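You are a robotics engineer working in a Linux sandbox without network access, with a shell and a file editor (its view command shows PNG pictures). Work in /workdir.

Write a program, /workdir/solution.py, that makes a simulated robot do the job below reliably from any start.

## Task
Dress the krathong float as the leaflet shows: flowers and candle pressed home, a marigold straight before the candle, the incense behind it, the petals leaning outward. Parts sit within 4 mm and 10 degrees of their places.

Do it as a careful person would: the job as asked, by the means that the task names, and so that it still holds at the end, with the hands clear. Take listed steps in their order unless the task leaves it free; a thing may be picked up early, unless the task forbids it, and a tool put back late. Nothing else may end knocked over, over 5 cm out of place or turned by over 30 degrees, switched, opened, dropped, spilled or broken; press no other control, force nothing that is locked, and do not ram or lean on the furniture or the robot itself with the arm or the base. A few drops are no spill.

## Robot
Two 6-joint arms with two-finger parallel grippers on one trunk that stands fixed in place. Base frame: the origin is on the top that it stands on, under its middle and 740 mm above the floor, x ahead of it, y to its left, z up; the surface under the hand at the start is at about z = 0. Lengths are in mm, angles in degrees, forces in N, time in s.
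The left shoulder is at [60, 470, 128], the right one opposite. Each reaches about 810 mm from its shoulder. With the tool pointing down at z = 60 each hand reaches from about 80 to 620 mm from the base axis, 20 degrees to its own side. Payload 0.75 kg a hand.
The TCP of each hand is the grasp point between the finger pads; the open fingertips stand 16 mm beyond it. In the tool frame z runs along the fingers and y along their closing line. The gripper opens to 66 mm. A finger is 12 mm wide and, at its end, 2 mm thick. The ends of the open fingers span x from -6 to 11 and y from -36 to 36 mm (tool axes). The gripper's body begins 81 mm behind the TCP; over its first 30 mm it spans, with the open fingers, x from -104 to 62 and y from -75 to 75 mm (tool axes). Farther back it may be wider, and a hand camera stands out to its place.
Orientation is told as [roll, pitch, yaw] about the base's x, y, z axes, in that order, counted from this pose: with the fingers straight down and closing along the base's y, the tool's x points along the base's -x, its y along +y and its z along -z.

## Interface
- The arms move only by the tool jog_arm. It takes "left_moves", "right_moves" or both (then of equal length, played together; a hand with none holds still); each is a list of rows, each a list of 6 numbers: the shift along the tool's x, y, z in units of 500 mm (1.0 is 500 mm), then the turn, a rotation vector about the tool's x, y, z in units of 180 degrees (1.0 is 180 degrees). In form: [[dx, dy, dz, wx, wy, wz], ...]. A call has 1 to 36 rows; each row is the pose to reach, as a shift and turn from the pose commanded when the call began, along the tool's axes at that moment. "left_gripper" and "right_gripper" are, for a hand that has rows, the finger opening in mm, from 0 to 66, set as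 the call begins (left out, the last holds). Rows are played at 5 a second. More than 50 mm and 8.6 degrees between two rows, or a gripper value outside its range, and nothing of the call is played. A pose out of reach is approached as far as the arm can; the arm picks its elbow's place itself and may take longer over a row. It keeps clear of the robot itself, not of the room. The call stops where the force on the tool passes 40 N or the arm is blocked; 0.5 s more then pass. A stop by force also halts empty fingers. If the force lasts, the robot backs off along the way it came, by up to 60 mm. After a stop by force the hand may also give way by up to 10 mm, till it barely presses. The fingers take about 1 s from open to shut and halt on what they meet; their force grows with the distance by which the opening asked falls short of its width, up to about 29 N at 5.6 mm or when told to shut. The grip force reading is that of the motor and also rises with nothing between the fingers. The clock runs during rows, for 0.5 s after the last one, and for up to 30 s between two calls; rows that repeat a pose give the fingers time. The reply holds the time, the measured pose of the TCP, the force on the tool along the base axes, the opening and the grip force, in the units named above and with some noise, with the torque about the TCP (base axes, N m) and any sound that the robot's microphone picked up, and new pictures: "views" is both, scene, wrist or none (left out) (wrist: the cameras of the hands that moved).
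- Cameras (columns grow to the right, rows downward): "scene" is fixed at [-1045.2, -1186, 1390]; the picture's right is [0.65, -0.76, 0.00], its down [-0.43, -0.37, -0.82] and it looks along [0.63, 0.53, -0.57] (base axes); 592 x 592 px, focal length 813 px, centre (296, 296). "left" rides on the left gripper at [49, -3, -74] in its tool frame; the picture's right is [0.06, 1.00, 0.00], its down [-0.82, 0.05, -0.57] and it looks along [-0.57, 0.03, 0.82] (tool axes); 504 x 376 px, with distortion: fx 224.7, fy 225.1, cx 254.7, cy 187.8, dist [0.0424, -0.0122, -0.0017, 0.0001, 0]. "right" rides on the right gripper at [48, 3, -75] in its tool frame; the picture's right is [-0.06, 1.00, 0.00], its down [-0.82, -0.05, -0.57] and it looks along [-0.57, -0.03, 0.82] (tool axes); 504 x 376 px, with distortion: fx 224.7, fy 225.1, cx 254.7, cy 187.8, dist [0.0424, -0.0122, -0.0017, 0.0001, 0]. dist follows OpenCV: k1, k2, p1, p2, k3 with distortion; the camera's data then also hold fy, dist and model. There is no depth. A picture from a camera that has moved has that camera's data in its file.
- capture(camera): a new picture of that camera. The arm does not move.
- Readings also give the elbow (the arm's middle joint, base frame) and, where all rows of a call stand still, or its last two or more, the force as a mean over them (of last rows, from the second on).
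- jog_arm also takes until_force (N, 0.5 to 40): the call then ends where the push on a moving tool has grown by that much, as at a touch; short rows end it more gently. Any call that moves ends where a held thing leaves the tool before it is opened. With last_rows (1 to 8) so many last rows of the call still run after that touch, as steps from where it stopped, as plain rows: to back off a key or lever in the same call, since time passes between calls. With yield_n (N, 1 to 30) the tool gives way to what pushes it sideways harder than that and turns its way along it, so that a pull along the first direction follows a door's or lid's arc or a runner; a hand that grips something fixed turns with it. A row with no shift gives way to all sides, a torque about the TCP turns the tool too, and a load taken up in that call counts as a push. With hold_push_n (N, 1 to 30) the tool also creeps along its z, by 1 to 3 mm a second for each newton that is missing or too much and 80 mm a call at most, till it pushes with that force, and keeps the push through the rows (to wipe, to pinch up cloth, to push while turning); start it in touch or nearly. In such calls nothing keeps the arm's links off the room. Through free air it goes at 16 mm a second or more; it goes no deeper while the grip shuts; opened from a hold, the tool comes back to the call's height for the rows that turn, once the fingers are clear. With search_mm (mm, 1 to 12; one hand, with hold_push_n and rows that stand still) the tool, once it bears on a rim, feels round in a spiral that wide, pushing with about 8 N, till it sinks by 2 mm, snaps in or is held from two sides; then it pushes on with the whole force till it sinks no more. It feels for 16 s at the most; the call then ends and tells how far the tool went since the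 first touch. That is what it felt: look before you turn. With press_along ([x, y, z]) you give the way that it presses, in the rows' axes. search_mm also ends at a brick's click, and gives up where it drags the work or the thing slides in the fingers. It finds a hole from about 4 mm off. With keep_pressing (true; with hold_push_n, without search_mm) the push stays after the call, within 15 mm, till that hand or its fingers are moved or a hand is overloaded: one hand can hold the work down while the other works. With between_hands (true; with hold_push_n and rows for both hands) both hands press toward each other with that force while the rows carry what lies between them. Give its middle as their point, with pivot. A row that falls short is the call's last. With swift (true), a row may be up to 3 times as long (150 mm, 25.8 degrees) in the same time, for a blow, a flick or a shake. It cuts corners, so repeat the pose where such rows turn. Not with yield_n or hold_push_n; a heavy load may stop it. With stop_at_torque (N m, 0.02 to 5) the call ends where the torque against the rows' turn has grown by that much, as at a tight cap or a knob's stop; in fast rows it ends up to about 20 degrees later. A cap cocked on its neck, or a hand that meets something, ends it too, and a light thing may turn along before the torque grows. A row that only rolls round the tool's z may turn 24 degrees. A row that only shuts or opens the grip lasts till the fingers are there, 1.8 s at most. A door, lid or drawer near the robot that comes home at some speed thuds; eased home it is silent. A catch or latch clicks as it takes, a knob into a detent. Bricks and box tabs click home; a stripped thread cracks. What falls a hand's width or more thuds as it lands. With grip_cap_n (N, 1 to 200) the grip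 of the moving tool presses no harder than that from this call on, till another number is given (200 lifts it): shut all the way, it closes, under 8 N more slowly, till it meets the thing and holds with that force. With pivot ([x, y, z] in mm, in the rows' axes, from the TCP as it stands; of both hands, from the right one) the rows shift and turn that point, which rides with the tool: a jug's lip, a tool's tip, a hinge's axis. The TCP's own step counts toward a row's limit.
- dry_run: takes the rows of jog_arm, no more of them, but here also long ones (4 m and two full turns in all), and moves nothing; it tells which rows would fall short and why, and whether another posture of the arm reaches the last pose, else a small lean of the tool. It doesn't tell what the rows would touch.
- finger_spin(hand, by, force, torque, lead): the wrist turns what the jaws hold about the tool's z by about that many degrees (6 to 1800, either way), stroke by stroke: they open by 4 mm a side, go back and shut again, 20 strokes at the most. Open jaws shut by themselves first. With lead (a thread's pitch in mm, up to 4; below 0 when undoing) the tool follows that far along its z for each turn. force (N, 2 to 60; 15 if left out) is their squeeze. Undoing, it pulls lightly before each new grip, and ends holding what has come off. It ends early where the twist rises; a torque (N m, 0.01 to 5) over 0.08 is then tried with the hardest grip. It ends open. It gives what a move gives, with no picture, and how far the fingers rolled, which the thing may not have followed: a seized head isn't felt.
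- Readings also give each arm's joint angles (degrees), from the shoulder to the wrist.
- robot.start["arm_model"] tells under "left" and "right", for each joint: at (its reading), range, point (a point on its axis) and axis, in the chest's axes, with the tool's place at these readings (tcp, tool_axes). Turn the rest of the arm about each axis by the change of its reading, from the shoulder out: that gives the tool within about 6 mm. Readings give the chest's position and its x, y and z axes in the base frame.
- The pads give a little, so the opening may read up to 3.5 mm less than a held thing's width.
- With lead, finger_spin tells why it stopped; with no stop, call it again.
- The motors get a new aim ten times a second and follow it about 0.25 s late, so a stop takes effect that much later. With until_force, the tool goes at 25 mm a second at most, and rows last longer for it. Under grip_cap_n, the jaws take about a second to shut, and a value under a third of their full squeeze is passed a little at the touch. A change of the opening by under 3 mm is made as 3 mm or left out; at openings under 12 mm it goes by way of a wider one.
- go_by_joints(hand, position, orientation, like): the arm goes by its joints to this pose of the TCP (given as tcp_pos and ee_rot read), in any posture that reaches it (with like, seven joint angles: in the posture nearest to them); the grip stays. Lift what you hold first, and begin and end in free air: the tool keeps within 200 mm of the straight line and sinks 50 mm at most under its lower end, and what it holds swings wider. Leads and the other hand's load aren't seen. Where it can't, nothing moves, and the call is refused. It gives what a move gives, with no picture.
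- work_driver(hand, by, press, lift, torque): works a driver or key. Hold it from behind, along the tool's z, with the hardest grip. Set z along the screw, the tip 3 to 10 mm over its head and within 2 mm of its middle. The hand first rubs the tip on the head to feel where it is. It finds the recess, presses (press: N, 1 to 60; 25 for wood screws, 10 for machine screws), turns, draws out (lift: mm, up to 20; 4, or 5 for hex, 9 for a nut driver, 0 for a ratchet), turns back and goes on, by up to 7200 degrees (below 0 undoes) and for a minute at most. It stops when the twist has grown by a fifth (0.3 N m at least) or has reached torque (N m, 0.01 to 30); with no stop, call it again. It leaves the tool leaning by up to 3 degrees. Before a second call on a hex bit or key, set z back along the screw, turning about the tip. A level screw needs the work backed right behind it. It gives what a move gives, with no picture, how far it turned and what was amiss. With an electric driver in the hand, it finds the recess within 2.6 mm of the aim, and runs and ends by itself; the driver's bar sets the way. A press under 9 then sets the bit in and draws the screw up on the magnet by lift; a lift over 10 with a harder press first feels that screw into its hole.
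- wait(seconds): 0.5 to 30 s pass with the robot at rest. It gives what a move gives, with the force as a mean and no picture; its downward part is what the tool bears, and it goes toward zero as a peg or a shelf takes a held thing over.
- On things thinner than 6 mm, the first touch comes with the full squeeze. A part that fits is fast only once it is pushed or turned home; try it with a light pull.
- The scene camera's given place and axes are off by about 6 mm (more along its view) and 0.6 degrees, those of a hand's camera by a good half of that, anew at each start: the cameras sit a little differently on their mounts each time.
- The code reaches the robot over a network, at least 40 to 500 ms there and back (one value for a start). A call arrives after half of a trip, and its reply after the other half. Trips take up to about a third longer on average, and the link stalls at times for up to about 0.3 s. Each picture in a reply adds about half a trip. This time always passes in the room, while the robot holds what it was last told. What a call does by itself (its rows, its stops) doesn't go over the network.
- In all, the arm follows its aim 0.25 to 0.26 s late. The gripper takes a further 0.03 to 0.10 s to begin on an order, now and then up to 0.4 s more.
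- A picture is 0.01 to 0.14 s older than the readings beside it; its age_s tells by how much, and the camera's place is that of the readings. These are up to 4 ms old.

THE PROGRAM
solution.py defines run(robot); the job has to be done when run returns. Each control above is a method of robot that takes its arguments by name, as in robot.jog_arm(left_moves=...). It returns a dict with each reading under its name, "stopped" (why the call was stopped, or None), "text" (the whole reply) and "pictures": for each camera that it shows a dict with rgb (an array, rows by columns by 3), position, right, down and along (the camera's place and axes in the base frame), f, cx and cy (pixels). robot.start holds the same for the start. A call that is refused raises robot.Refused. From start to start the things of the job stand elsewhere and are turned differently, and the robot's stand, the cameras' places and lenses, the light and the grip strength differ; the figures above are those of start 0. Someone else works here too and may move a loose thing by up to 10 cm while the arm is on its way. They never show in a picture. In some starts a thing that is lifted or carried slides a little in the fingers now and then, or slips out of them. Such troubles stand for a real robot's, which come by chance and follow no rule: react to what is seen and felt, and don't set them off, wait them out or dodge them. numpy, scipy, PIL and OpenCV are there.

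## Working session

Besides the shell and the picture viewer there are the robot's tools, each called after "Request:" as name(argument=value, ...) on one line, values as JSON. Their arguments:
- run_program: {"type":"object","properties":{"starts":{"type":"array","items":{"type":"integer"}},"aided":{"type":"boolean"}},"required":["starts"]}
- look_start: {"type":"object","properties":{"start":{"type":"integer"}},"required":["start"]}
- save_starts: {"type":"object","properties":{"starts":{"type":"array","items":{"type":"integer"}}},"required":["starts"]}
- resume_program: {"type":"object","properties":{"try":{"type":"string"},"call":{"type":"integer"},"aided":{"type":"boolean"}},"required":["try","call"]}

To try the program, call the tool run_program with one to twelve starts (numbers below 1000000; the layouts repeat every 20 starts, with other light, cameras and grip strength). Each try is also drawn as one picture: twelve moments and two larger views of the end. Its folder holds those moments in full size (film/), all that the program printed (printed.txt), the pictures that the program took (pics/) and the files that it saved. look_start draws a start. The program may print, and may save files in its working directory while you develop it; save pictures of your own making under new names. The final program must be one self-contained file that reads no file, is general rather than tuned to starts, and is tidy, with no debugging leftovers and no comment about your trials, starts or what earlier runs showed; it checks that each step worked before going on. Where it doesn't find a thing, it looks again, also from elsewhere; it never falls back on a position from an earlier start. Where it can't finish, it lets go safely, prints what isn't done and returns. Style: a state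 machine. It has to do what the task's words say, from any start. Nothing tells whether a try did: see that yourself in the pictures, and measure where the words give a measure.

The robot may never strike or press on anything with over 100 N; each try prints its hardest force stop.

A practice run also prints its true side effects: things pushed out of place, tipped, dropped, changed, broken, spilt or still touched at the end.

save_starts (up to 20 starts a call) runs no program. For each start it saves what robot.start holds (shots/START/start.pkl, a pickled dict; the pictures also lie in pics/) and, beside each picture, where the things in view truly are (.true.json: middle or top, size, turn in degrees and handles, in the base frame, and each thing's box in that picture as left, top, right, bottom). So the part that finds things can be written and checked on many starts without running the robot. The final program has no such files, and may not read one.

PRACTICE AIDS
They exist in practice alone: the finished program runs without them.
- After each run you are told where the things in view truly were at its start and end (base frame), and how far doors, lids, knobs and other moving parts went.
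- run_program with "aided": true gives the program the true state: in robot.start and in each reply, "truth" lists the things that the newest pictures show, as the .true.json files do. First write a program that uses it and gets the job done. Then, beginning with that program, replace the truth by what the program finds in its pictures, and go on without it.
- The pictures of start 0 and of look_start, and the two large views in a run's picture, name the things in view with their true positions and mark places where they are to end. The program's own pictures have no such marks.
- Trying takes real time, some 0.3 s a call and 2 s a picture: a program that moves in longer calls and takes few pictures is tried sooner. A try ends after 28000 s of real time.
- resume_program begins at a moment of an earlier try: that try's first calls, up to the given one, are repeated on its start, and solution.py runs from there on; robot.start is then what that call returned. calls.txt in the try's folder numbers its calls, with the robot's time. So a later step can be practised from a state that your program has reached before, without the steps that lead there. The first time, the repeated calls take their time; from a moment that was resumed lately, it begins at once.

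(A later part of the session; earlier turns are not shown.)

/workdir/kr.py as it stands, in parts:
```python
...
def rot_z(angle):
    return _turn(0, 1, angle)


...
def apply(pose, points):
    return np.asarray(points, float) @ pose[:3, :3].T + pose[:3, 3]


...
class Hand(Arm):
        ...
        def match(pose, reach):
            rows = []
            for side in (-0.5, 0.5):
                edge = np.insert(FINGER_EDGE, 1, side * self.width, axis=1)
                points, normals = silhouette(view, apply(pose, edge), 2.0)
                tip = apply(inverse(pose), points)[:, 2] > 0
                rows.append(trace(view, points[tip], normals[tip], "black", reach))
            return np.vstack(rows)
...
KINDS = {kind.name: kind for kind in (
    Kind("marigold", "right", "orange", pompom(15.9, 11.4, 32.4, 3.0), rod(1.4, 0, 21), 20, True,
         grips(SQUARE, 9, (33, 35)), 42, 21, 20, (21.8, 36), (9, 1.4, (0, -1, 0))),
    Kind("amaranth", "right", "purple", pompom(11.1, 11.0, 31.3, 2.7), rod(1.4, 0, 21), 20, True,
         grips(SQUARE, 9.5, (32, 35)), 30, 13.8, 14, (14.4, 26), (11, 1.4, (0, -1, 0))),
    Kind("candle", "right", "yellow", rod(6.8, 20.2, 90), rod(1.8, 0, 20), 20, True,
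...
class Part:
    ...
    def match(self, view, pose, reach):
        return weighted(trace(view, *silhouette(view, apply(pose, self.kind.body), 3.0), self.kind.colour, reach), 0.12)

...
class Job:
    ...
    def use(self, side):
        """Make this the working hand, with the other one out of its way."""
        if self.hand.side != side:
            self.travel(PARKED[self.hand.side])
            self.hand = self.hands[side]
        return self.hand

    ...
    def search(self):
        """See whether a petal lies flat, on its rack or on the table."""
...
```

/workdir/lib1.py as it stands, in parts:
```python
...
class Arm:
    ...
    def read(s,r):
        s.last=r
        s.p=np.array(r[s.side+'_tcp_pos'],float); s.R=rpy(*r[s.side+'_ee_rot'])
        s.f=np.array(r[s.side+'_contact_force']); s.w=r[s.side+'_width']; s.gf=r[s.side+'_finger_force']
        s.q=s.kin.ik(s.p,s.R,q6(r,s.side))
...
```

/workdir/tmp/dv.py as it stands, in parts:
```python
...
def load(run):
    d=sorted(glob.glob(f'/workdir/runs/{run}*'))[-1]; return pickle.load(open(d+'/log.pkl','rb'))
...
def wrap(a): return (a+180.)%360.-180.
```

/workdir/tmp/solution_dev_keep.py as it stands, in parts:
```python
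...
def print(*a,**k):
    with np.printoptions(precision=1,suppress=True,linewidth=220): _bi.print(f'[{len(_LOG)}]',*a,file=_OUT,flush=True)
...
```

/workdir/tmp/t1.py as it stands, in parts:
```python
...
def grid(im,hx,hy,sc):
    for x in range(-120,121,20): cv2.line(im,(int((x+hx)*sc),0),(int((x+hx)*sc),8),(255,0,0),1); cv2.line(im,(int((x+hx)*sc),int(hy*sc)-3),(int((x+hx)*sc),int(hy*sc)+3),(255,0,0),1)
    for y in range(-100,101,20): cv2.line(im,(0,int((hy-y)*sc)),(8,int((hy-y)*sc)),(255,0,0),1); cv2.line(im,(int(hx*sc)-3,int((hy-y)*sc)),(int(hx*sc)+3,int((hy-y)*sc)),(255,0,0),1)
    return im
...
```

```bash
cd /workdir/tmp && cat dv.py | head -40; cat > wd.py <<'EOF'
from dv import *
import glob,collections
W=collections.defaultdict(list)
for d in sorted(glob.glob('/workdir/runs/0[5-7]*')):
    try: L=load(d.split('/')[-1])
    except Exception as e: continue
    notes=open(d+'/notes.txt').read().splitlines()
    kind=None; start=None
    for l in notes:
        m=re.match(r'\[(\d+)\] (.*)',l)
        if not m: continue
        n,t=int(m[1]),m[2]
        if 'pick cost' in t: kind=t.split()[0]
        if t=='== draw_out': start=n
        if start and (t=='== release' or t.startswith('LOST') or t=='== lay_down'):
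            s=KINDS[kind].side
            ws=[r[s+'_width'] for r in L[start-1:n-1] if s+'_width' in r]
            if ws: W[kind].append((min(ws),ws[0],d.split('/')[-1],start,t[:4]))
            start=None
for k,v in W.items():
    v.sort(); print(k,len(v),'first: pct',np.percentile([x[1] for x in v],[0,1,50,99,100]).round(1),'min pct',np.percentile([x[0] for x in v],[0,1,5,50]).round(1)); print('   ',v[:7])
EOF
python wd.py; grep -h -B3 'not in the fingers' ../runs/0[5-7]*/notes.txt | grep width | head -20
```

```text
import sys,pickle,glob,numpy as np
sys.path.insert(0,'/workdir')
from kr import *
np.set_printoptions(precision=1,suppress=True,linewidth=220)
def load(run):
    d=sorted(glob.glob(f'/workdir/runs/{run}*'))[-1]; return pickle.load(open(d+'/log.pkl','rb'))
def getview(r):
    p=list(r['pictures'].values())[0]; v=View(p,r['view'].copy(),r['white']); return v
def topdown(v,F,hx,hy,sc=2.5):
    a,b=np.meshgrid(np.arange(-hx,hx,1/sc),np.arange(hy,-hy,-1/sc)); X=apply(F,np.stack([a,b,0*a],-1))
    return np.clip(cv2.remap(v.raw,v.project(X).astype(np.float32),None,cv2.INTER_CUBIC),0,255).astype(np.uint8)[...,::-1].copy()
def show(v,pts=(),sc=2,col=(0,255,255),crop=None,gamma=1):
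    im=cv2.resize((255*np.clip(v.raw/255,0,1)**gamma).astype(np.uint8)[...,::-1].copy(),None,fx=sc,fy=sc,interpolation=cv2.INTER_CUBIC)
    for P,c in pts:
        for p in np.reshape(P,(-1,2)):
            if np.abs(p).max()<5000: cv2.circle(im,tuple(np.round(((p+.5)*sc-.5)*16).astype(int).tolist()),12,c,-1,cv2.LINE_AA,4)
    im=im[::-1,::-1]
    if crop: im=im[int(crop[1]*sc):int(crop[3]*sc),int(crop[0]*sc):int(crop[2]*sc)]
    return im.copy()
def montage(ims,cols,name='/workdir/tmp/a.jpg'):
    h=max(i.shape[0] for i in ims); w=max(i.shape[1] for i in ims)
    M=np.zeros((h*((len(ims)+cols-1)//cols),w*cols,3),np.uint8)
    for k,i in enumerate(ims): M[k//cols*h:k//cols*h+i.shape[0],k%cols*w:k%cols*w+i.shape[1]]=i
    cv2.imwrite(name,M); print(M.shape)
def wrap(a): return (a+180.)%360.-180.
marigold 281 first: pct [22.6 22.8 23.5 24.1 24.4] min pct [22.6 22.8 22.9 23.4]
    [(22.6, 22.6, '051_start122', 111, '== r'), (22.6, 22.8, '051_start122', 138, '== r'), (22.7, 22.7, '051_start139', 142, '== r'), (22.8, 22.8, '051_start122', 56, '== r'), (22.8, 22.8, '051_start122', 81, '== r'), (22.8, 22.8, '062_start147', 78, '== r'), (22.8, 22.8, '062_start150', 103, '== r')]
amaranth 276 first: pct [14.8 15.  16.1 16.7 16.8] min pct [14.8 14.9 15.  15.8]
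    [(14.8, 14.8, '051_start122', 184, '== r'), (14.8, 15.0, '062_start150', 154, '== r'), (14.9, 15.4, '068_start127', 292, '== r'), (14.9, 16.3, '051_start127', 157, '== r'), (15.0, 15.0, '051_start122', 207, '== r'), (15.0, 15.0, '052_start137', 154, '== r'), (15.0, 15.1, '051_start122', 231, '== r')]
candle 69 first: pct [12.5 12.6 12.9 13.  13.1] min pct [12.5 12.6 12.6 12.9]
    [(12.5, 12.5, '052_start143', 236, '== r'), (12.6, 12.8, '065_start163', 241, '== r'), (12.6, 12.9, '051_start123', 271, '== r'), (12.6, 12.9, '068_start129', 329, '== r'), (12.7, 12.7, '052_start135', 254, '== r'), (12.8, 12.8, '051_start124', 300, '== r'), (12.8, 12.8, '052_start138', 241, '== r')]
incense 209 first: pct [3.1 3.1 3.7 4.1 4.1] min pct [1.3 3.1 3.2 3.6]
    [(1.3, 3.4, '072_start164', 426, 'LOST'), (1.5, 3.4, '072_start164', 359, 'LOST'), (3.1, 3.1, '051_start159', 299, '== r'), (3.1, 3.1, '052_start137', 270, '== r'), (3.1, 3.1, '071_start129', 61, '== r'), (3.1, 3.1, '071_start129', 99, '== r'), (3.1, 3.5, '052_start132', 270, '== r')]
petal 510 first: pct [4.4 4.5 4.8 5.2 5.2] min pct [4.4 4.4 4.5 4.8]
    [(4.4, 4.4, '072_start165', 431, '== r'), (4.4, 4.4, '072_start165', 452, '== r'), (4.4, 4.6, '065_start163', 433, '== r'), (4.4, 4.7, '065_start152', 503, '== r'), (4.4, 4.8, '051_start121', 412, '== r'), (4.4, 4.8, '051_start121', 435, '== r'), (4.4, 4.8, '051_start121', 483, '== r')]
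[131] width 0.8 [ 0.2  0.1 -1.9 -1.5  1.   0.9]
[154] width 0.0 [-0.8 -0.8 -0.2 -0.8  1.  -0.3]
[179] width 0.0 [ 0.7 -0.  -0.9 -0.9  0.5 -1.3]
[196] width 0.0 [ 0.2 -0.3 -0.3 -2.3  1.3  0.8]
[213] width 0.0 [ 0.1 -0.2 -1.  -1.4  1.3  0.7]
[230] width 0.0 [-0.6  0.8 -0.  -1.9  1.4 -0.2]
[247] width 0.0 [ 0.4 -0.9 -0.8 -2.4  0.4 -0.7]
[265] width 0.0 [ 0.8 -0.3  0.7 -2.4  0.4 -0.2]
[139] width 0.0 [ 0.   0.4 -1.2 -1.4  2.1 -0.3]
[155] width 0.0 [ 0.2  0.6 -0.1 -1.9  1.8 -0.2]
[172] width 0.3 [ 0.2  0.9 -0.6 -1.5  1.4  0.5]
[189] width 0.0 [ 0.5 -0.2 -1.7 -2.6  0.9  0.8]
[303] width 0.3 [ 1.4 -0.8 -2.1 -1.5  1.   0.4]
```

```bash
cd /workdir/tmp && cat > ib.py <<'EOF'
from dv import *
import glob,collections,sys
want=sys.argv[1]
def arr(s): return np.array(s.split(),float)
rows=[]
for d in sorted(glob.glob('/workdir/runs/0[5-9]*')):
    name=d.split('/')[-1]
    if name[:3] in ('067','068','069','070','071'): continue
    try: L=load(name)
    except Exception as e: continue
    kind=None; first=None; out=[]
    for l in open(d+'/notes.txt').read().splitlines():
        m=re.match(r'\[(\d+)\] (.*)',l)
        if not m: continue
        n,t=int(m[1]),m[2]
        if 'pick cost' in t: kind=t.split()[0]
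        if kind!=want: continue
        if t=='== enter': first=None
        if t.startswith('probe') and first is None: first=(n,arr(re.search(r'\[(.*?)\]',t)[1]))
        if t.startswith('entered'):
            e=arr(re.search(r'\[(.*?)\]',t)[1]); r=L[first[0]-1]; yaw=r['right_ee_rot'][2]
            o=apply(rot_z(-yaw),first[1]); out.append([o[0],o[1],first[1][2],e[2],e[2]<-2.8,yaw,r['right_joint angles'][0]])
        if t=='BLOCKED' and out: out[-1][4]=0
    if out:
        rows+=out; b=[o for o in out if not o[4]]
        if b: print(name,len(out),' '.join(f'({o[0]:.1f},{o[1]:.1f},{o[3]:.1f},{wrap(o[5]-o[6]):.0f})' for o in b))
R=np.array(rows); ok=R[:,4]>0
print(len(R),ok.mean(),'ok mean',R[ok,:2].mean(0),R[ok,:2].std(0),'blocked',R[~ok,:4].mean(0),R[~ok,:4].std(0))
import matplotlib; matplotlib.use('Agg'); import matplotlib.pyplot as plt
plt.figure(figsize=(6,6)); plt.plot(R[ok,0],R[ok,1],'g.'); plt.plot(R[~ok,0],R[~ok,1],'rx'); plt.axis('equal'); plt.grid(); plt.savefig('a.png',dpi=80)
EOF
python ib.py incense
```

```text
051_start121 4 (-0.6,0.0,-2.1,-33)
051_start123 23 (1.6,-1.1,-4.7,40) (0.8,-3.2,-1.3,88) (0.3,-2.6,-1.5,88) (-0.3,-1.9,-1.2,89) (-1.2,-3.4,-1.0,88) (-0.5,-1.3,-0.8,88) (-1.4,-3.1,0.2,88) (1.1,-2.9,-0.4,89) (-0.1,-4.0,-2.2,90) (-1.2,-2.7,-2.1,87) (1.2,-1.4,-2.9,87) (0.1,-2.0,-2.2,87) (0.1,-4.2,-3.3,87) (-0.3,-0.2,-4.3,88) (-1.0,-3.0,-0.7,87) (-0.4,-2.0,-4.2,87) (-1.4,0.2,-4.1,87) (-0.8,-1.8,-4.5,88) (0.5,-0.7,-4.9,88) (-0.7,-2.8,-1.4,80)
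051_start124 4 (-0.3,-0.9,-0.7,61)
051_start125 5 (-0.7,-0.9,-0.9,-60) (0.3,1.3,-1.2,-66)
051_start126 7 (-0.3,1.8,-0.3,-6) (0.2,1.0,0.2,-7) (-0.8,0.3,-0.8,-6) (-1.9,0.1,0.0,78)
051_start127 4 (0.2,1.4,-0.4,-71)
051_start136 4 (1.5,1.2,1.8,-62)
051_start139 7 (0.1,0.2,-1.1,74) (1.4,-0.1,-0.6,73) (-0.1,0.1,-2.2,-24)
051_start140 7 (-0.1,3.2,0.1,-75) (0.3,-0.7,-0.7,80) (-0.4,-0.6,-0.6,81)
052_start128 8 (-1.2,0.2,-1.5,-64) (-1.0,0.7,-1.5,-65) (0.8,-1.3,-1.3,-64) (-0.3,-1.2,-2.7,-83) (-0.1,-1.1,-1.6,-84)
052_start130 6 (1.0,0.6,0.9,-33) (0.8,0.9,0.2,-4) (-1.7,-1.2,0.0,46)
052_start131 5 (1.3,-2.4,-0.1,92) (0.9,-1.8,-1.7,28)
052_start133 4 (0.2,0.4,-0.8,-96)
052_start135 4 (-0.4,-0.8,-4.4,24)
052_start138 6 (0.4,1.7,-0.9,68) (0.5,-2.3,-1.0,30) (-1.2,0.2,-0.8,29)
052_start143 5 (-0.8,0.1,-2.5,-36) (-0.8,1.8,-2.2,-37)
052_start156 8 (-0.6,-3.1,0.0,86) (-0.7,-3.1,-0.6,86) (0.6,-2.4,-0.6,86) (1.0,-2.1,-0.7,60) (0.7,-0.7,2.2,-65)
062_start131 6 (1.1,-1.9,-0.1,92) (0.8,-2.4,-0.0,92) (-0.8,-1.1,0.1,92)
062_start145 4 (-1.3,-0.2,-3.0,-63)
062_start146 9 (-1.4,-0.8,-0.1,-14) (-0.9,-1.2,-0.4,-14) (-0.9,-1.4,-0.3,-14) (0.4,1.9,-0.7,-87) (-1.2,-0.7,-1.0,15) (-0.5,-0.1,-0.7,15)
062_start147 5 (2.1,0.0,0.2,-109) (-0.3,1.4,-0.1,-109)
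062_start180 19 (-0.9,-1.1,-0.0,-76) (-0.4,-2.1,-0.3,96) (0.5,-1.2,-0.1,96) (0.2,-1.3,0.1,96) (0.2,-2.1,-0.0,73) (0.4,-1.9,-0.4,74) (-0.8,-1.2,-0.1,73) (1.4,-1.9,0.2,96) (-0.6,-2.6,0.2,97) (0.3,0.8,-0.6,70) (1.0,-1.3,-0.8,71) (-1.2,-0.7,-0.5,71) (-0.1,-3.0,-1.1,94) (0.5,-1.2,-1.0,94) (-1.6,-3.1,-1.0,94)
064_start702 4 (-1.4,1.1,0.3,33)
065_start151 8 (0.6,-1.8,-0.4,76) (1.2,-2.8,-0.4,76) (0.1,-1.1,-1.0,76) (2.4,-2.4,-0.3,49) (0.1,-1.2,-0.4,26)
065_start155 7 (-0.8,1.2,-1.1,73) (0.7,-1.0,-0.6,72) (-0.4,-0.3,-0.7,73) (0.6,-1.1,-0.2,47)
065_start157 7 (-0.3,0.1,-0.0,50) (1.3,-0.6,-0.3,50) (-1.1,1.3,-0.6,51) (0.1,-1.1,-0.5,92)
065_start158 6 (0.2,-0.1,-1.5,69) (-0.0,-1.1,-1.6,69) (0.2,-2.7,-0.9,70)
065_start162 5 (1.1,-0.7,-0.0,34) (1.5,-1.4,-0.1,34)
065_start163 7 (-0.2,-0.4,-2.5,-39) (-0.2,1.6,-1.3,-40) (-0.5,-0.8,-0.9,-39) (-0.2,0.7,-2.6,38)
065_start176 4 (1.7,0.8,3.1,-64)
065_start199 8 (-0.1,2.0,-1.1,42) (-0.5,0.0,-1.5,16) (0.1,-1.3,-1.7,-33) (-0.3,-0.4,-1.3,-33)
072_start119 5 (-1.0,-0.1,-1.7,23)
072_start164 12 (-1.1,-0.3,-2.4,-53) (-0.5,-0.3,-1.4,-54) (-0.3,-0.4,-1.4,-54) (-0.1,1.3,-1.6,-26) (-0.8,0.3,-1.2,-27) (-0.4,-0.2,-2.0,62) (0.6,-0.1,-1.9,63) (-1.8,0.6,-3.6,60) (-0.5,-0.8,-2.6,58) (-1.0,1.0,-2.6,64) (-0.3,0.4,-1.5,64)
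072_start165 4 (1.2,2.7,-0.8,-63)
072_start168 4 (-0.1,1.3,-0.3,-82)
072_start173 4 (-0.7,-2.4,-0.3,90)
072_start174 5 (-1.8,-0.4,-2.2,-5) (-1.1,1.0,-1.1,-6)
320 0.59375 ok mean [-0.1  0.1] [0.8 0.9] blocked [-0.1 -0.7 -0.9 -1.1] [0.9 1.5 1.2 1.3]Traceback (most recent call last):
  File "/workdir/tmp/ib.py", line 29, in <module>
    import matplotlib; matplotlib.use('Agg'); import matplotlib.pyplot as plt
    ^^^^^^^^^^^^^^^^^
ModuleNotFoundError: No module named 'matplotlib'
```

```bash
cd /workdir && sed -n '1,260p' src/c_vision.py
```

```text
# ---------------------------------------------------------------- pictures

def ramp(value, zero, one):
    return np.clip((value - zero) / (one - zero), 0.0, 1.0)


def sample(image, pixels):
    """The image's values at any array of pixel positions."""
    pixels = np.asarray(pixels, np.float32)
    count = pixels.size // 2
    grid = np.zeros((count // 64 + 1, 64, 2), np.float32)
    grid.reshape(-1, 2)[:count] = pixels.reshape(-1, 2)
    values = cv2.remap(image, grid, None, cv2.INTER_LINEAR).reshape((-1,) + image.shape[2:])
    return values[:count].reshape(pixels.shape[:-1] + image.shape[2:])


class View:
    """An undistorted picture, its colours relative to the table's, and the camera's pose."""

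    def __init__(self, picture, pose, white):
        self.pose, self.focal = pose, picture["f"]
        self.centre = vec(picture["cx"], picture["cy"]) - 0.5
        lens = np.array([[self.focal, 0, self.centre[0]], [0, picture["fy"], self.centre[1]], [0, 0, 1]])
        self.matrix = lens.copy()
        self.matrix[1, 1] = self.focal
        self.size = vec(*picture["rgb"].shape[1::-1])
        maps = cv2.initUndistortRectifyMap(lens, np.asarray(picture["dist"], float), None, self.matrix,
                                           picture["rgb"].shape[1::-1], cv2.CV_32FC1)
        self.raw = cv2.remap(picture["rgb"].astype(np.float32), *maps, cv2.INTER_LINEAR)
        self.cover = []     # bodies close before the camera: the fingers and what they hold
        self.paint(white)

    def paint(self, white):
        self.rgb = self.raw / np.float32(white)
        self.masks, self.marks = {}, None
        red, green, blue = np.moveaxis(cv2.GaussianBlur(self.rgb, (0, 0), 0.7) + 0.015, 2, 0)
        self.bright = np.maximum(np.maximum(red, green), blue)
        self.red, self.blue = np.log(red / green), np.log(blue / green)

    def mask(self, colour):
        """How surely each pixel has this colour, from 0 to 1."""
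        if colour not in self.masks:
            self.masks[colour] = np.minimum.reduce(COLOURS[colour](self)).astype(np.float32)
        return self.masks[colour]

    def project(self, points):
        local = apply(inverse(self.pose), points)
        return local[..., :2] / np.maximum(local[..., 2:], 1.0) * self.focal + self.centre

    def shows(self, pixels, border=4):
        return ((pixels > border) & (pixels < self.size - 1 - border)).all(axis=-1)

    def share(self, colour, points):
        """How much of the colour shows at each point."""
        return sample(self.mask(colour), self.project(points))

    def free_of(self, bodies):
        """A mask of what neither these convex bodies nor the hand hide."""
        free = 1 - cv2.morphologyEx(self.mask("black"), cv2.MORPH_OPEN, np.ones((15, 15), np.uint8))
        for body in self.cover + bodies:
            pixels = self.project(body)
            if np.abs(pixels).max() < 5000:
                cv2.fillConvexPoly(free, cv2.convexHull(np.round(pixels).astype(np.int32)), 0.0)
        return cv2.erode(free, np.ones((5, 5), np.uint8))

    def in_sight(self, points, free):
        pixels = self.project(points)
        return self.shows(pixels, 10) & (sample(free, pixels) > 0.5)

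    def spots(self):
        """Centres and areas of small dark marks on a lighter ground."""
        if self.marks is not None:
            return self.marks
        grey = self.rgb[..., :2].mean(axis=2)
        ground = cv2.morphologyEx(grey, cv2.MORPH_CLOSE, np.ones((15, 15), np.uint8))
        dark = (grey < 0.6 * ground).astype(np.uint8)
        faint = (grey < 0.82 * ground) & (cv2.dilate(dark, np.ones((11, 11), np.uint8)) == 0)
        count, labels, boxes, _ = cv2.connectedComponentsWithStats(dark | faint)
        found = []
        for label, (x, y, width, height, area) in enumerate(boxes[1:count], 1):
            if not (2 < area < 1200 and self.shows(vec(x, y)) and self.shows(vec(x + width, y + height))):
                continue
            window = np.s_[y - 3:y + height + 3, x - 3:x + width + 3]
            core = (labels[window] == label).astype(np.uint8)
            near = cv2.dilate(core, np.ones((5, 5), np.uint8)) > 0
            around = grey[window][(cv2.dilate(core, np.ones((7, 7), np.uint8)) > 0) & ~near]
            level = np.median(around) + 1e-3
            weight = ramp(grey[window], 0.85 * level, 0.15 * level) * near
            if level > 0.25 and np.percentile(around, 5) > 0.55 * level and weight.sum() > 0.08 * area:
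                rows, columns = np.mgrid[window]
                found.append([(weight * columns).sum() / weight.sum(), (weight * rows).sum() / weight.sum(),
                              weight.sum()])
        self.marks = np.array(found).reshape(-1, 3)
        return self.marks


COLOURS = {
    "black": lambda v: [ramp(v.bright, 0.62, 0.48), ramp(np.abs(v.red), 0.42, 0.28),
                        ramp(np.abs(v.blue), 0.55, 0.4)],
    "cloth": lambda v: [ramp(v.bright, 0.5, 0.65), ramp(np.abs(v.red), 0.16, 0.08), ramp(np.abs(v.blue), 0.2, 0.1)],
    "cream": lambda v: [ramp(v.bright, 0.85, 1.1), ramp(v.red, -0.01, -0.035), ramp(v.blue, 0.09, 0.03)],
    "pale": lambda v: [ramp(v.rgb[..., 0], 0.4, 0.55), ramp(v.red, -0.22, -0.12), ramp(v.red, 0.14, 0.06)],
    "wood": lambda v: [ramp(v.red, 0.1, 0.24), ramp(v.blue, 0.0, -0.08), ramp(v.blue, -0.85, -0.65)],
    "orange": lambda v: [ramp(v.red, 0.3, 0.4), ramp(v.blue, -0.55, -0.85)],
    "yellow": lambda v: [ramp(v.red, 0.45, 0.35), ramp(v.red, 0.0, 0.1), ramp(v.blue, -0.5, -0.8)],
    "purple": lambda v: [ramp(v.red, 0.2, 0.4), ramp(v.blue, 0.2, 0.5)],
    "red": lambda v: [ramp(v.red, 0.5, 0.9), ramp(v.blue, 0.5, 0.3), ramp(v.blue, -0.45, -0.25)],
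    "green": lambda v: [ramp(v.red, -0.02, -0.18), ramp(v.blue + v.red, -0.35, -0.55)],
    "other": lambda v: [1 - v.mask("green")],
}


def silhouette(view, corners, spacing=4.0):
    """Points along the outline of a convex body, with the outward normals in the picture."""
    pixels = view.project(corners)
    order = cv2.convexHull(pixels.astype(np.float32), returnPoints=False).ravel()
    sides = pixels[np.roll(order, -1)] - pixels[order]
    spans = np.linalg.norm(sides, axis=1) + 1e-9
    shares = np.minimum(spans, 4 * np.linalg.norm(corners[np.roll(order, -1)] - corners[order], axis=1) + 1e-9)
    ends = np.cumsum(shares)        # a side that passes close by the camera must not take all the points
    along = np.linspace(0, ends[-1], int(np.clip(ends[-1] / spacing, 12, 400)), endpoint=False) + 0.5
    side = np.minimum(np.searchsorted(ends, along), len(order) - 1)
    part = (1 - (ends[side] - along) / shares[side])[:, None]
    points = corners[order[side]] * (1 - part) + corners[np.roll(order, -1)[side]] * part
    return points, sides[side][:, ::-1] * vec(1, -1) / spans[side, None]


def trace(view, points, normals, colour, reach, ground=None):
    """Where the colour ends across an expected outline: rows of point, normal and found pixel."""
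    shown = view.shows(view.project(points))
    points, normals, pixels = points[shown], normals[shown], view.project(points[shown])
    steps = np.arange(-reach - 3.0, reach + 3.1, 0.5)
    lines = pixels[:, None] + normals[:, None] * steps[:, None]
    inside = sample(view.mask(colour), lines) > 0.5
    ends = inside[:, 6:-7] & ~inside[:, 7:-6] & inside[:, 3:-10] & ~inside[:, 11:-2]
    at = np.where(ends, np.abs(steps[6:-7] + 0.25), np.inf).argmin(axis=1)
    rows = np.arange(len(points))
    window = lines[rows[:, None], at[:, None] + np.arange(14)]
    colours = sample(view.rgb, window)
    inner, outer = colours[:, 1:4].mean(axis=1), colours[:, -4:-1].mean(axis=1)
    contrast = ((inner - outer) ** 2).sum(axis=1) + 1e-9
    filled = np.einsum("nkc,nc->nk", colours[:, 3:11] - outer[:, None], inner - outer) / contrast[:, None]
    found = window[:, 3] + normals * (0.5 * np.clip(filled, 0, 1).sum(axis=1, keepdims=True) - 0.25)
    beyond = window[:, -1]
    free = sample(view.mask(ground), beyond) > 0.5 if ground else sample(view.mask("black"), beyond) < 0.5
    good = ends[rows, at] & free & view.shows(found, 10) & (contrast > 0.002)
    return np.c_[points, normals, found, np.ones(len(points))][good]


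def trace_shade(view, points, normals, reach, hues):
    """Like trace, where pale ground meets a darker mark whose red lies between two bounds."""
    steps = np.arange(-reach - 3.0, reach + 3.1, 0.5)
    lines = view.project(points)[:, None] + normals[:, None] * steps[:, None]
    level, hue = sample(view.rgb[..., 0].copy(), lines), sample(view.red, lines)[:, 9:-3]
    fall = level[:, :-4] - level[:, 4:]
    before, here, after = fall[:, 3:-5], fall[:, 4:-4], fall[:, 5:-3]
    edges = ((here >= before) & (here > after) & (level[:, 8:-4] < 0.78 * level[:, 1:-11])
             & (sample(view.mask("pale"), lines)[:, 1:-11] > 0.5) & (hue > hues[0]) & (hue < hues[1]))
    at = (np.arange(len(points)), np.where(edges, np.abs(steps[6:-6]), np.inf).argmin(axis=1))
    finer = 0.25 * (after[at] - before[at]) / np.maximum(2 * here[at] - before[at] - after[at], 1e-6)
    found = lines[:, 6:-6][at] + normals * finer[:, None]
    return np.c_[points, normals, found, np.ones(len(points))][edges[at]]


def trace_rise(view, points, normal, reach):
    """Like trace, where the picture gets brighter most steeply along one direction."""
    steps = np.arange(-reach - 2.0, reach + 2.1, 0.5)
    pixels = view.project(points)
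    level = sample(view.rgb[..., 0] + view.rgb[..., 2], pixels[:, None] + normal * steps[:, None])
    rise = np.maximum(level[:, 4:] - level[:, :-4], 0)
    share = (rise / (level[:, 4:] + level[:, :-4] + 0.1))[:, 1:-1]
    weights = rise ** 2 * (np.abs(np.arange(rise.shape[1]) - 1 - share.argmax(axis=1)[:, None]) <= 4) + 1e-12
    found = pixels + normal * (weights @ steps[2:-2] / weights.sum(axis=1))[:, None]
    return np.c_[points, np.tile(normal, (len(points), 1)), found, np.ones(len(points))][share.max(axis=1) > 0.08]


def colour_steps(view, pixel, along, before, beyond):
    """Where the colour changes abruptly along a direction: pairs of distance from a pixel and strength."""
    steps = np.arange(-before - 2.5, beyond + 2.6, 0.5)
    band = pixel + steps[:, None, None] * along + np.arange(-2.5, 3)[:, None] * along[::-1] * vec(1, -1)
    colours = cv2.GaussianBlur(sample(view.rgb, band).mean(axis=1), (1, 7), 1.0)
    change = np.linalg.norm(colours[4:] - colours[:-4], axis=1)
    strength = 10 * change / (np.linalg.norm(colours[2:-2], axis=1) + 0.15)
    found = []
    for k in range(3, len(change) - 3):
        if strength[k] > 0.5 and change[k - 3:k + 4].argmax() == 3:
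            finer = 0.25 * (change[k + 1] - change[k - 1]) / (2 * change[k] - change[k - 1] - change[k + 1])
            found.append((steps[k + 2] + finer, strength[k]))
    return found


def trace_pin(view, pose, start, radius, channels):
    """Follow a thin pin from this far above its point to where it ends; return that pixel."""
    point, shaft = view.project(apply(pose, [[0, 0, 0], [0, 0, start]]))
    span, along = length(point - shaft), unit(point - shaft)
    across = along[::-1] * vec(1, -1)
    steps, sides = np.arange(0, span + 36, 0.5), np.arange(-20, 20.1, 0.5)
    pixels = shaft + steps[:, None, None] * along + sides[:, None] * across
    strip = cv2.GaussianBlur(sample(view.rgb, pixels) @ np.float32(channels), (0, 0), 1.0)
    gap = int(2 * radius * view.focal / length(pose[:3, 3] - view.pose[:3, 3])) + 5
    beside = np.stack([np.roll(strip, gap, axis=1), np.roll(strip, -gap, axis=1)])
    ridge, step_up = strip - beside.max(axis=0), strip - beside.min(axis=0)
    lines = np.array([first + slope * steps for first in np.arange(-6, 6.1, 0.25)
                      for slope in np.arange(-0.16, 0.17, 0.02)])
    cells = np.stack(np.broadcast_arrays(2 * (lines - sides[0]), 2 * steps), -1)
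    on_shaft = steps < max(0.8 * span, 6)
    best = np.maximum(sample(ridge, cells[:, on_shaft]), 0).sum(axis=1).argmax()
    if np.percentile(sample(ridge, cells[best, on_shaft]), 70) < 0.12:
        return None
    heights = sample(step_up, cells[best])
    level = np.median(heights[on_shaft])
    end = int((heights < 0.5 * level).argmax())
    at_hole = end >= 10 and sum(channels) < 0 and heights[end - 8:end].max() > 1.45 * level
    if end < 10 or at_hole or not view.shows(pixels[end, 40], 12):
        return None
    return shaft + (steps[end] - 0.25) * along + lines[best, end - 6] * across


def weighted(rows, weight):
    rows[:, 7] = weight
    return rows


def pin_down(points, pixels, weight):
    """Rows like those of trace for points that were found in both directions."""
    return np.vstack([np.c_[points, np.tile(normal, (len(points), 1)), pixels, np.full(len(points), weight)]
                      for normal in np.eye(2)])


class Fit:
    """A body's pose, moved from a guess until its features lie where the picture shows them.

    match(pose, reach) gives the rows of trace; spread tells how far the guess may be off
    (a shift along and a turn about the axes of frame).
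    """

    def __init__(self, view, guess, match, spread, reaches, frame):
        self.change, self.pose = np.zeros(6), guess
        prior = np.diag(1 / np.square(spread))
        for reach in reaches:
            self.rows = rows = match(self.pose, reach)
            body = apply(inverse(self.pose), rows[:, :3])
            for softness in (reach, reach / 2, reach / 4, reach / 4):
                points = apply(self.pose, body)
                pixels = view.project(points)
                self.misses = ((rows[:, 5:7] - pixels) * rows[:, 3:5]).sum(axis=1)
                slant = -((pixels - view.centre) * rows[:, 3:5]).sum(axis=1)
                depth = apply(inverse(view.pose), points)[:, 2:]
                push = np.c_[rows[:, 3:5] * view.focal, slant] / depth @ view.pose[:3, :3].T @ frame[:3, :3]
                lever = apply(inverse(frame), points) - self.change[:3]
                slopes = np.c_[push, np.radians(np.cross(lever, push))]
                weights = rows[:, 7] / (1 + (self.misses / max(softness, 0.6)) ** 2)
                self.information = slopes.T @ (slopes * weights[:, None]) + prior
                self.change += np.linalg.solve(self.information,
                                               slopes.T @ (weights * self.misses) - prior @ self.change)
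                self.pose = frame @ shift(self.change[:3]) @ rot(self.change[3:]) @ inverse(frame) @ guess
        self.count = int((np.abs(self.misses) < 1.2).sum())
        self.doubt = np.sqrt(np.diag(np.linalg.inv(self.information)))
```

```bash
cd /workdir && cat tmp/x_lean.py; cat devwrap.py; cat src/f_things.py | sed -n 1,200p
```

```text
# stage a leaning stick, then do the sticks only
_STAGED=[]
def _stage(self):
    hand=self.hand; part=hand.part; rng=np.random.default_rng(int(self.robot.start['right_tcp_pos'][0]*10))
    mouth=apply(part.rack.pose@part.place,22*UP)
    hand.go(raised(hand.pose,16),4)
    a=rng.uniform(0,360); best=None
    for da in range(0,360,30):
        goal=nudge(hand.pose,np.r_[0,0,0,apply(rot_z(a+da),vec(13,0,0))],mouth)
        if hand.margin(goal)>8: break
    hand.follow([hand.reading_for(nudge(hand.pose,np.r_[0,0,0,apply(rot_z(a+da),vec(13*t,0,0))],mouth)) for t in (.2,.4,.6,.8,1)])
    hand.grip(28); hand.go(part.backed(hand.pose,70),10)
    hand.part,part.holder,part.local=None,part.rack,part.place; part.tried=[]
    hand.look(); note('TRUTH',[(t['centre'],t['tilt']) for t in _LOG[-1]['truth'] if 'incense' in t['name']])
    self.find(part.rack)
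    return self.pick
_olddraw=Job.draw_out
def draw_out(self):
    if self.hand.part not in _STAGED:
        _STAGED.append(self.hand.part); return _stage(self)
    return _olddraw(self)
Job.draw_out=draw_out
_k=KINDS.pop('incense'); _rest=dict(KINDS); KINDS.clear(); KINDS['incense']=_k; KINDS.update(_rest)
_oldchoose=Job.choose
def choose(self):
    if all(s.part for s in self.slice.seats if s.kind=='incense'): return None
    return _oldchoose(self)
Job.choose=choose
_oldseek=Stick.seek
def _seek(self,s):
    r=_oldseek(self,s); note('SEEK',r,apply(self.pose,70*UP),[(t['centre'],t['tilt']) for t in _LOG[-1]['truth'] if 'incense' in t['name']]); return r
Stick.seek=_seek
# ---- development recorder
import pickle as _pk, traceback as _tb, sys as _sys, builtins as _bi, time as _time
_OUT=open('notes.txt','w'); _LOG=[]
def print(*a,**k):
    with np.printoptions(precision=1,suppress=True,linewidth=220): _bi.print(f'[{len(_LOG)}]',*a,file=_OUT,flush=True)
def note(*a):
    if globals().get("QUIET"): return
    if len(a)==1 and isinstance(a[0],View):
        h=_sys._getframe(1).f_locals['self']; e=_LOG[-1]; e['view']=a[0].pose.copy(); e['white']=h.white; e['mount']=h.mount.copy(); e['doubt']=a[0].doubt; e['width']=h.width
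        if h.part: e['part']=(h.part.kind.name,h.part.local.copy()); e['gripped']=copy.copy(h.part.gripped)
        j=_JOB[0]
        e['things']=[None if t.pose is None else t.pose.copy() for t in (j.slice,*j.bench.racks)]; e['filled']=[x.part is not None for x in j.slice.seats]
        e['racked']=[isinstance(p.holder,Rack) for p in j.bench.parts[:20]]; e['seat']=j.seat and j.slice.seats.index(j.seat)
        return
    print(*[round(x,2) if isinstance(x,float) else '' if isinstance(x,View) else x for x in a])
_JOB=[None]; _init=Job.__init__
def _keep(self,robot): _JOB[0]=self; _init(self,robot)
Job.__init__=_keep
class _Rec:
    def __init__(s,r):
        s.r=r; s.Refused=r.Refused; s.start=dict(r.start)
        if 'arm_model' not in s.start: s.start['arm_model']=_pk.load(open('/workdir/shots/10/start.pkl','rb'))['arm_model']
    def __getattr__(s,n):
        def f(**kw):
            r=getattr(s.r,n)(**kw); fr=_sys._getframe(1); names=[]
            while fr and len(names)<12: names.append(fr.f_code.co_name); fr=fr.f_back
            names=[x for x in names if x not in('send','follow','play','look','run','<module>','_run_code','_run_module_code','run_path','_run_module_as_main')]
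            d=dict(r); d.update(call=n,kw=kw,tag='<'.join(names[:3]),cpu=_time.process_time()); _LOG.append(d); return r
        return f
_run=run
def run(robot):
    rec=_Rec(robot)
    try: _run(rec)
    except Exception: print(_tb.format_exc())
    finally:
        _pk.dump(_LOG,open('log.pkl','wb')); _pk.dump(rec.start,open('start.pkl','wb'))
        _OUT.flush(); _bi.print(''.join(open('notes.txt').readlines()[-2:])[-160:])
_give=Job.give_up
def give_up(self):
    note('GIVEUP',self.kind and self.kind.name)
    if self.hand.part or len(self.surveyed)<2 or globals().get('STRICT'): return _give(self)
    self.slice.seats.remove(self.bench.open_seats(self.hand,self.kind)[0]); self.effort=0; self.seat=None
    return self.choose
Job.give_up=give_up
# ---------------------------------------------------------------- the slice and the racks

SLICE_RADIUS, SLICE_TOP, RACK_TOP = 89.0, 36.0, 26.0
HEAD_WEIGHT, RIM_WEIGHT, SLOT_WEIGHT, HOLE_WEIGHT = 0.02, 0.15, 0.4, 10.0
GRID_STEP, GRID_CORNER, GRID_SIZE = 3.0, vec(-30.0, -620.0), (230, 420)


def plan_view(views, score, height):
    """The views' scores laid out on a level plane, as seen from above."""
    cells = np.stack(np.meshgrid(*map(np.arange, GRID_SIZE), indexing="ij"), -1) * GRID_STEP + GRID_CORNER
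    points = np.dstack([cells, np.full(GRID_SIZE, height)])
    total, seen = np.zeros(GRID_SIZE, np.float32), np.zeros(GRID_SIZE, np.float32)
    for view in views:
        pixels = view.project(points).astype(np.float32)
        steep = (view.pose[2, 3] - height) / np.linalg.norm(points - view.pose[:3, 3], axis=2)
        weight = view.shows(pixels) * ramp(steep, 0.3, 0.8) * cv2.remap(1 - view.mask("black"), pixels, None, 1)
        total += weight * cv2.remap(score(view), pixels, None, 1)
        seen += weight
    return total / np.maximum(seen, 0.5)


class Thing:
    """Something loose that stands flat on the table."""

    pose, neighbours = None, ()
    margins, least = (8, 26), 0.15      # the band round it that should not have its colours, and the score to beat

    def covers(self, point):
        return self.pose is not None and self.distance(apply(inverse(self.pose), point)) < 0

    def candidates(self, views, count=3):
        """The poses at which the thing's footprint best covers its colours."""
        chart = plan_view(views, self.score, self.top)
        cells = (np.stack(np.mgrid[-55:56, -55:56], -1) * GRID_STEP).reshape(-1, 2)
        scores = []
        for yaw in self.yaws:
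            gap = self.distance(apply(rot_z(-yaw), np.c_[cells, np.zeros(len(cells))])).reshape(111, 111)
            stamp = (gap < -2) - 0.7 * ((gap > self.margins[0]) & (gap < self.margins[1]))
            scores.append(cv2.filter2D(chart, -1, stamp / (gap < -2).sum(), borderType=cv2.BORDER_CONSTANT))
        best, yaws = np.max(scores, axis=0), np.argmax(scores, axis=0)
        for _ in range(count):
            cell = np.unravel_index(best.argmax(), best.shape)
            if best[cell] > self.least:
                yield flat(*(GRID_CORNER + GRID_STEP * vec(*cell)), self.yaws[yaws[cell]])
            cv2.circle(best, (int(cell[1]), int(cell[0])), 12, -9.0, -1)

    def fit(self, hand, view, guess, slack, reaches, match=None):
        spread = vec(slack, slack, view.doubt[0], view.doubt[1], view.doubt[1], slack / 2)
        return Fit(view, guess, lambda pose, reach: (match or self.match)(view, pose, reach), spread, reaches,
                   shift(hand.true(view.read)[:3, 3]))

    def track(self, hand, view):
        """Find the thing in a new view, where it was or wherever it has been moved to."""
        if self.pose is not None:
            for slack, reaches in ((3.0, (6, 3, 2)), (8.0, (20, 10, 4, 2))):
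                if self.accept(hand, view, self.settle(hand, view, self.pose, slack, reaches)):
                    return True
        for rough in self.candidates([view]):
            guess = self.refine(hand, view, rough)
            if guess is not None and self.accept(hand, view, self.settle(hand, view, guess, 10.0, (12, 6, 3, 2))):
                return True
        return False

    def settle(self, hand, view, guess, slack, reaches):
        return self.fit(hand, view, guess, slack, reaches)

    def stayed(self, fit):
        return self.pose is not None and length(difference(fit.pose, self.pose)) < 8

    def accept(self, hand, view, fit):
        if not self.agrees(view, fit) or any(other.covers(fit.pose[:3, 3]) for other in self.neighbours):
            return False
        self.pose = hand.level(view, fit.pose)
        note(self.name, self.pose[:2, 3], round(heading(self.pose[:, 0]), 1), 'trim', hand.trim[2:5], 'n', fit.count, 'doubt', fit.doubt.round(2).tolist())
        return True


class Seat:
    """A hole or slot in the slice; its x points outward, and it takes one kind of part."""

    def __init__(self, kind, pose):
        self.kind, self.pose, self.part = kind, raised(pose, SLICE_TOP), None
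        self.doubtful = False       # whether its part was left without proof that it is home
        mouth = box(1.7, 10.55, 0, 0)[[0, 2, 6, 4]] if kind == "petal" else ring(2.32, 0)
        self.mouth, self.home = apply(self.pose, mouth), self.pose @ shift(0, 0, -KINDS[kind].depth)


class Slice(Thing):
    """The banana trunk slice. The candle's front is toward its -y."""

    name, top, yaws = "slice", SLICE_TOP, [0.0]
    handles = ring(77, SLICE_TOP, 8)        # where fingertips may press on it to draw it
    surface = np.vstack([ring(radius, SLICE_TOP, int(0.8 * radius)) for radius in np.arange(9.0, 90.0, 8.0)]
                        + [ring(SLICE_RADIUS, height, 60) for height in (12, 24)])

    def __init__(self):
        self.seats = [Seat(("marigold", "amaranth")[k % 2], rot_z(45 * k) @ shift(53, 0, 0)) for k in range(8)]
        self.seats += [Seat("candle", shift(0, -13, 0))]
        self.seats += [Seat("incense", shift(x, y, 0)) for x, y in ((18, 12), (0, 19), (-18, 12))]
        self.seats += [Seat("petal", rot_z(22.5 + 45 * k) @ shift(79, 0, 0)) for k in range(8)]

    def distance(self, points):
        return np.linalg.norm(points[..., :2], axis=-1) - SLICE_RADIUS

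    def score(self, view):
        cream = view.mask("cream")
        return cream - 0.6 * view.mask("cloth") * (1 - cream) - view.mask("wood")

    def parts(self):
        return [seat.part for seat in self.seats if seat.part]

    def free(self, view, pose):
        """A mask of what shows past the hand and the parts that stand in the slice."""
        return view.free_of([apply(pose @ part.local, part.kind.body) for part in self.parts()])

    def rim(self, view, pose, free):
        points, normals = silhouette(view, apply(pose, ring(SLICE_RADIUS - 2.5, SLICE_TOP, 90)), 5)
        shown = view.in_sight(points, free)
        return points[shown], normals[shown]

    def slot_edges(self, view, pose, free):
        edges = [np.hstack(silhouette(view, apply(pose, seat.mouth), 2.0)) for seat in self.seats
                 if seat.kind == "petal" and not seat.part and view.shows(view.project(apply(pose, seat.mouth))).any()]
        edges = np.vstack(edges + [np.zeros((0, 5))])
        edges = edges[view.in_sight(edges[:, :3], free)]
        return edges[:, :3], -edges[:, 3:]

    def match_rim(self, view, pose, reach):
        return weighted(trace_shade(view, *self.rim(view, pose, self.free(view, pose)), reach, (-9, -0.08)), RIM_WEIGHT)

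    def match_holes(self, view, pose, reach):
        points, pixels, spots = [], [], view.spots()
        for seat in self.seats if len(spots) else []:
            mouth = view.project(apply(pose, seat.mouth))
            if seat.part or seat.kind == "petal" or not view.shows(mouth).all():
                continue
            middle, area = (pose @ seat.pose)[:3, 3], cv2.contourArea(mouth.astype(np.float32))
            misses = np.linalg.norm(spots[:, :2] - view.project(middle), axis=1)
            misses[np.abs(spots[:, 2] - area) > 0.3 * area + 5] = np.inf
            if misses.min() < reach:
                points.append(middle)
                pixels.append(spots[misses.argmin(), :2])
        return pin_down(np.reshape(points, (-1, 3)), np.reshape(pixels, (-1, 2)), HOLE_WEIGHT)

    def match(self, view, pose, reach):
        slots = trace_shade(view, *self.slot_edges(view, pose, self.free(view, pose)), reach, (-0.3, 0.3))
        heads = [weighted(part.match(view, pose @ part.local, max(reach, 4)), HEAD_WEIGHT)
                 for part in self.parts() if part.kind.snaps]
        return np.vstack([self.match_holes(view, pose, reach), self.match_rim(view, pose, reach),
                          weighted(slots, SLOT_WEIGHT)] + heads)

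    def settle(self, hand, view, guess, slack, reaches):
        """Much of the rim and the slots fits nearly as well when the slice is a little off, so try around that."""
        fit = self.fit(hand, view, guess, slack, reaches)
        middle = shift(difference(fit.pose, guess)[:3] * vec(1, 1, 0) * (slack > 5)) @ guess
        for _ in range(3):
            starts = [middle @ rot_z(turn) for turn in range(-16, 17, 4) if turn]
            starts += [shift(step) @ middle for step in np.vstack([ring(6, 0, 6), ring(12, 0, 9)])]
            best = max((self.fit(hand, view, start, slack, (8, 4, 2)) for start in starts), key=self.support)
            if self.support(best) < 1.1 * self.support(fit) + 2:
                break
            fit, middle = best, flat(*best.pose[:2, 3], heading(best.pose[:, 0]))
        return fit

    def support(self, fit):
        """How much of the picture bears a fit out."""
        worth = np.select([fit.rows[:, 7] == HEAD_WEIGHT, fit.rows[:, 7] == HOLE_WEIGHT], [0.5, 5.0], 1.0)
        return float(worth @ (np.abs(fit.misses) < 1.3))

    def likeness(self, view, pose):
        """How many of the open holes and of the parts show where this pose has them."""
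        holes = apply(pose, np.reshape([seat.pose[:3, 3] for seat in self.seats if not seat.part], (-1, 3)))
        gaps = np.linalg.norm(view.project(holes)[:, None] - view.spots()[:, :2], axis=2).min(axis=1, initial=999)
        gaps *= length(pose[:3, 3] - view.pose[:3, 3]) / view.focal
        return np.exp(-(gaps / 4) ** 2).sum() + sum(
            view.share(part.kind.colour, apply(pose @ part.local, part.kind.core)).mean() for part in self.parts())

    def refine(self, hand, view, guess):
        """Centre a rough pose by the rim and turn it the way that the view shows, unless that leaves doubt."""
        guess = self.fit(hand, view, guess, 15.0, (25, 12, 6, 3), self.match_rim).pose
        poses = [guess @ rot_z(yaw) for yaw in range(0, 360, 2)]
        as_before = [self.pose is not None and length(difference(pose, self.pose)[3:]) < 22 for pose in poses]
        merits = np.array([self.likeness(view, pose) for pose in poses]) + 0.4 * np.array(as_before)
        lead = merits.max() - np.roll(merits, -merits.argmax())[11:-10].max()
        only_slots_left = all(seat.part or seat.kind == "petal" for seat in self.seats)
        note('lead', float(lead))
        return poses[merits.argmax()] if lead > (0.2 if only_slots_left else 0.9) else None

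    def gapes(self, view, seat):
        """Whether a seat shows as a dark mark with bare slice all round it."""
        mouth, middle = apply(self.pose, seat.mouth), (self.pose @ seat.pose)[:3, 3]
        around = apply(self.pose @ seat.pose, ring(5.5, 0) * vec(1, 2.7 if seat.kind == "petal" else 1, 1))
        inside = np.median(sample(view.bright, view.project(0.7 * middle + 0.3 * mouth)))
        note('gape', float(inside), float(view.share("pale", around).mean()))
        return inside < 0.3 and view.share("pale", around).mean() > 0.55

    def agrees(self, view, fit):
        """The rim and the open holes and slots are where the fit expects them, and no other turn fits better.

        Seen from close by, parts cover each other, so it takes more to doubt a slice that has stayed in place.
```

```bash
cd /workdir && sed -n 95,215p src/g_plan.py
```

```text
def route(hand, goal, obstacles):
    """Read poses to a true one: up, across and down, by the lowest way that is clear."""
    start, goal, opening = hand.read, hand.reading_for(goal), max(hand.width, 20)
    best = (-np.inf, None)
    for rise in (0, 15, 30, 50, 75, 100, 140, 190):
        height = max(start[2, 3], goal[2, 3]) + rise
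        first, last = (within_reach(hand, raised(pose, height - pose[2, 3])) for pose in (start, goal))
        back = unit(np.cross(UP, last[:3, 3] - first[:3, 3]))
        for detour in (0, 60, -60):
            middle = hand.straight(first, last, 30)
            middle = [within_reach(hand, shift(back * detour * np.sin(np.pi * (k + 1) / len(middle))) @ pose)
                      for k, pose in enumerate(middle)]
            if min(hand.margin(pose) for pose in middle) < 0:
                continue
            gap = min(obstacles.gaps(hand.true(pose), opening, hand.part)[:-2].min() for pose in middle)
            merit = min(gap, 18) - rise / 100 - abs(detour) / 20
            if merit > best[0]:
                best = (merit, hand.straight(start, first, 25) + middle + hand.straight(last, goal, 25) + [goal])
            if gap >= 18:
                return best[1]
    if best[0] < 0:
        raise Trouble(f"there is no clear way for the {hand.side} hand")
    return best[1]


def viewpoint(hand, target, height, turn, lean, obstacles):
    """A clear pose from which the hand's camera sees a point between and below the fingers."""
    options = []
    for rise, share in ((0, 1), (0, 0.7), (0, 0.4), (0, 0), (35, 1), (35, 0), (70, 0)):
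        yaw = heading(target - hand.shoulder) + turn * share
        for slant in range(lean, 50, 5):
            pose = hand_pose(vec(0, 0, height + rise), yaw, slant)
            eye = (pose @ hand.mount)[:3, 3]
            seen = eye + rot_z(yaw)[:3, 0] * (eye[2] - target[2]) * np.tan(np.radians(slant + 18))
            pose = shift((target - seen) * vec(1, 1, 0)) @ pose
            if hand.solve(pose)[2] > JOINT_LOW[2] + 10:
                break
        pose = within_reach(hand, pose)
        gap = obstacles.gaps(pose, hand.width, hand.part)[:-2].min()
        options.append((min(gap, forearm_gap(hand, pose), hand.margin(pose) * 4, 14), pose))
    return max(options, key=lambda option: option[0])[1]


class Bench:
    """What is known of the things on the table, and the plans that follow from it."""

    def __init__(self):
        self.slice, self.racks = Slice(), make_racks()
        self.parts = [part for rack in self.racks for part in rack.parts]
        for rack in self.racks:
            rack.neighbours = [other for other in self.racks if other is not rack]

    def obstacles(self, without=()):
        groups, backdrop = [POLE], [np.zeros((0, 3))]
        for thing in (self.slice, *self.racks):
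            if thing.pose is not None:
                points = apply(thing.pose, thing.surface)
                foot = max(points[:, 0].max() + 12, 470)
                backdrop.append(np.array([[foot + 0.4 * z, thing.pose[1, 3] + y, z]
                                          for y in range(-160, 161, 20) for z in range(10, 280, 20)]))
                groups += [points] * (thing not in without)
        groups += [apply(part.pose, part.kind.body[::1 + len(part.kind.body) // 100]) for part in self.parts
                   if part not in without and isinstance(part.holder, Thing) and part.holder.pose is not None]
        return Obstacles(groups, np.vstack(backdrop))

    def open_seats(self, hand, kind):
        """The empty seats for a kind of part, in the order in which they are best filled.

        Petal slots that the other hand can reach are left to the last, since it sets the petals that have fallen.
        """
        seats = [seat for seat in self.slice.seats if seat.kind == kind.name]
        shoulder = hand.shoulder * vec(1, -1 if kind.name == "petal" else 1, 1)
        far_first = sorted(seats, key=lambda seat: -length((self.slice.pose @ seat.pose)[:3, 3] - shoulder))
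        if kind.name == "incense" and len(seats) == 3:
            far_first = seats if far_first.index(seats[0]) < far_first.index(seats[2]) else seats[::-1]
        return [seat for seat in far_first if not seat.part]

    def plan_place(self, hand, part, local, seats):
        """The cost, the seat and the part's pose in the slice that suit a part held like this."""
        kind, obstacles, options = part.kind, self.obstacles([part]), []
        for rank, seat in enumerate(seats):
            for yaw in [0] if kind.name == "petal" else range(0, 360, 8):
                home = seat.home @ rot_z(yaw)
                pose = self.slice.pose @ home @ inverse(local)
                cost = obstacles.cost(hand, [pose, raised(pose, kind.depth + 30)], kind.opening)
                cost += 2 * obstacles.hidden((raised(pose, kind.depth + 3) @ hand.mount)[:3, 3],
                                             (self.slice.pose @ seat.pose)[:3, 3])
                cost += 0.3 * sum(length(difference(home, other)) < 19 for other in part.missed)
                options.append((cost + 1.5 * rank, seat, home))
            if min(option[0] for option in options) < 1.5 * (rank + 1):
                break
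        return min(options, key=lambda option: option[0])

    def plan_pick(self, hand, parts):
        """The cost, the part and the tool's pose on it that are easiest both to take and to set."""
        options, placing, seats = [], {}, self.open_seats(hand, parts[0].kind)
        for part in parts:
            obstacles = self.obstacles([part])
            for toll, grip in part.kind.grips:
                pose, slant = part.pose @ grip, tuple(np.round(grip[2, :3], 2))
                cost = obstacles.cost(hand, [pose, part.backed(pose, 25), part.hover(grip)],
                                      max(part.kind.opening, WIDE))
                if cost < BLOCKED and slant not in placing:
                    placing[slant] = self.plan_place(hand, part, inverse(grip), seats)[0]
                toll += 3 * part.doubts + sum(length(difference(grip, other)) < 20 for other in part.tried) / 2
                options.append((toll + cost + placing.get(slant, 0), part, grip))
        return min(options, key=lambda option: option[0])

    def plan_edge_grip(self, hand, petal):
        """The cost, a level frame on a lying petal, and the tool's pose in it with the fingertips at its edges."""
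        blade, obstacles = petal.pose @ BLADE, self.obstacles([petal, petal.rack])
        frame = shift(apply(blade, 10 * UP)[:2].tolist() + [petal.holder.top]) @ rot_z(heading(blade[:, 2]))
        grips = [hand_pose(np.zeros(3), yaw) @ shift(-2, 0, -13.7) for yaw in (0, 180)]
        return min(((obstacles.cost(hand, [raised(frame @ grip, 4), raised(frame @ grip, 70)], 66), frame, grip)
                    for grip in grips), key=lambda option: option[0])

    def plan_rest(self, hand):
        """The tool's pose in which the held part lies lowest on a clear spot of the table."""
        part, obstacles, options = hand.part, self.obstacles(), []
```

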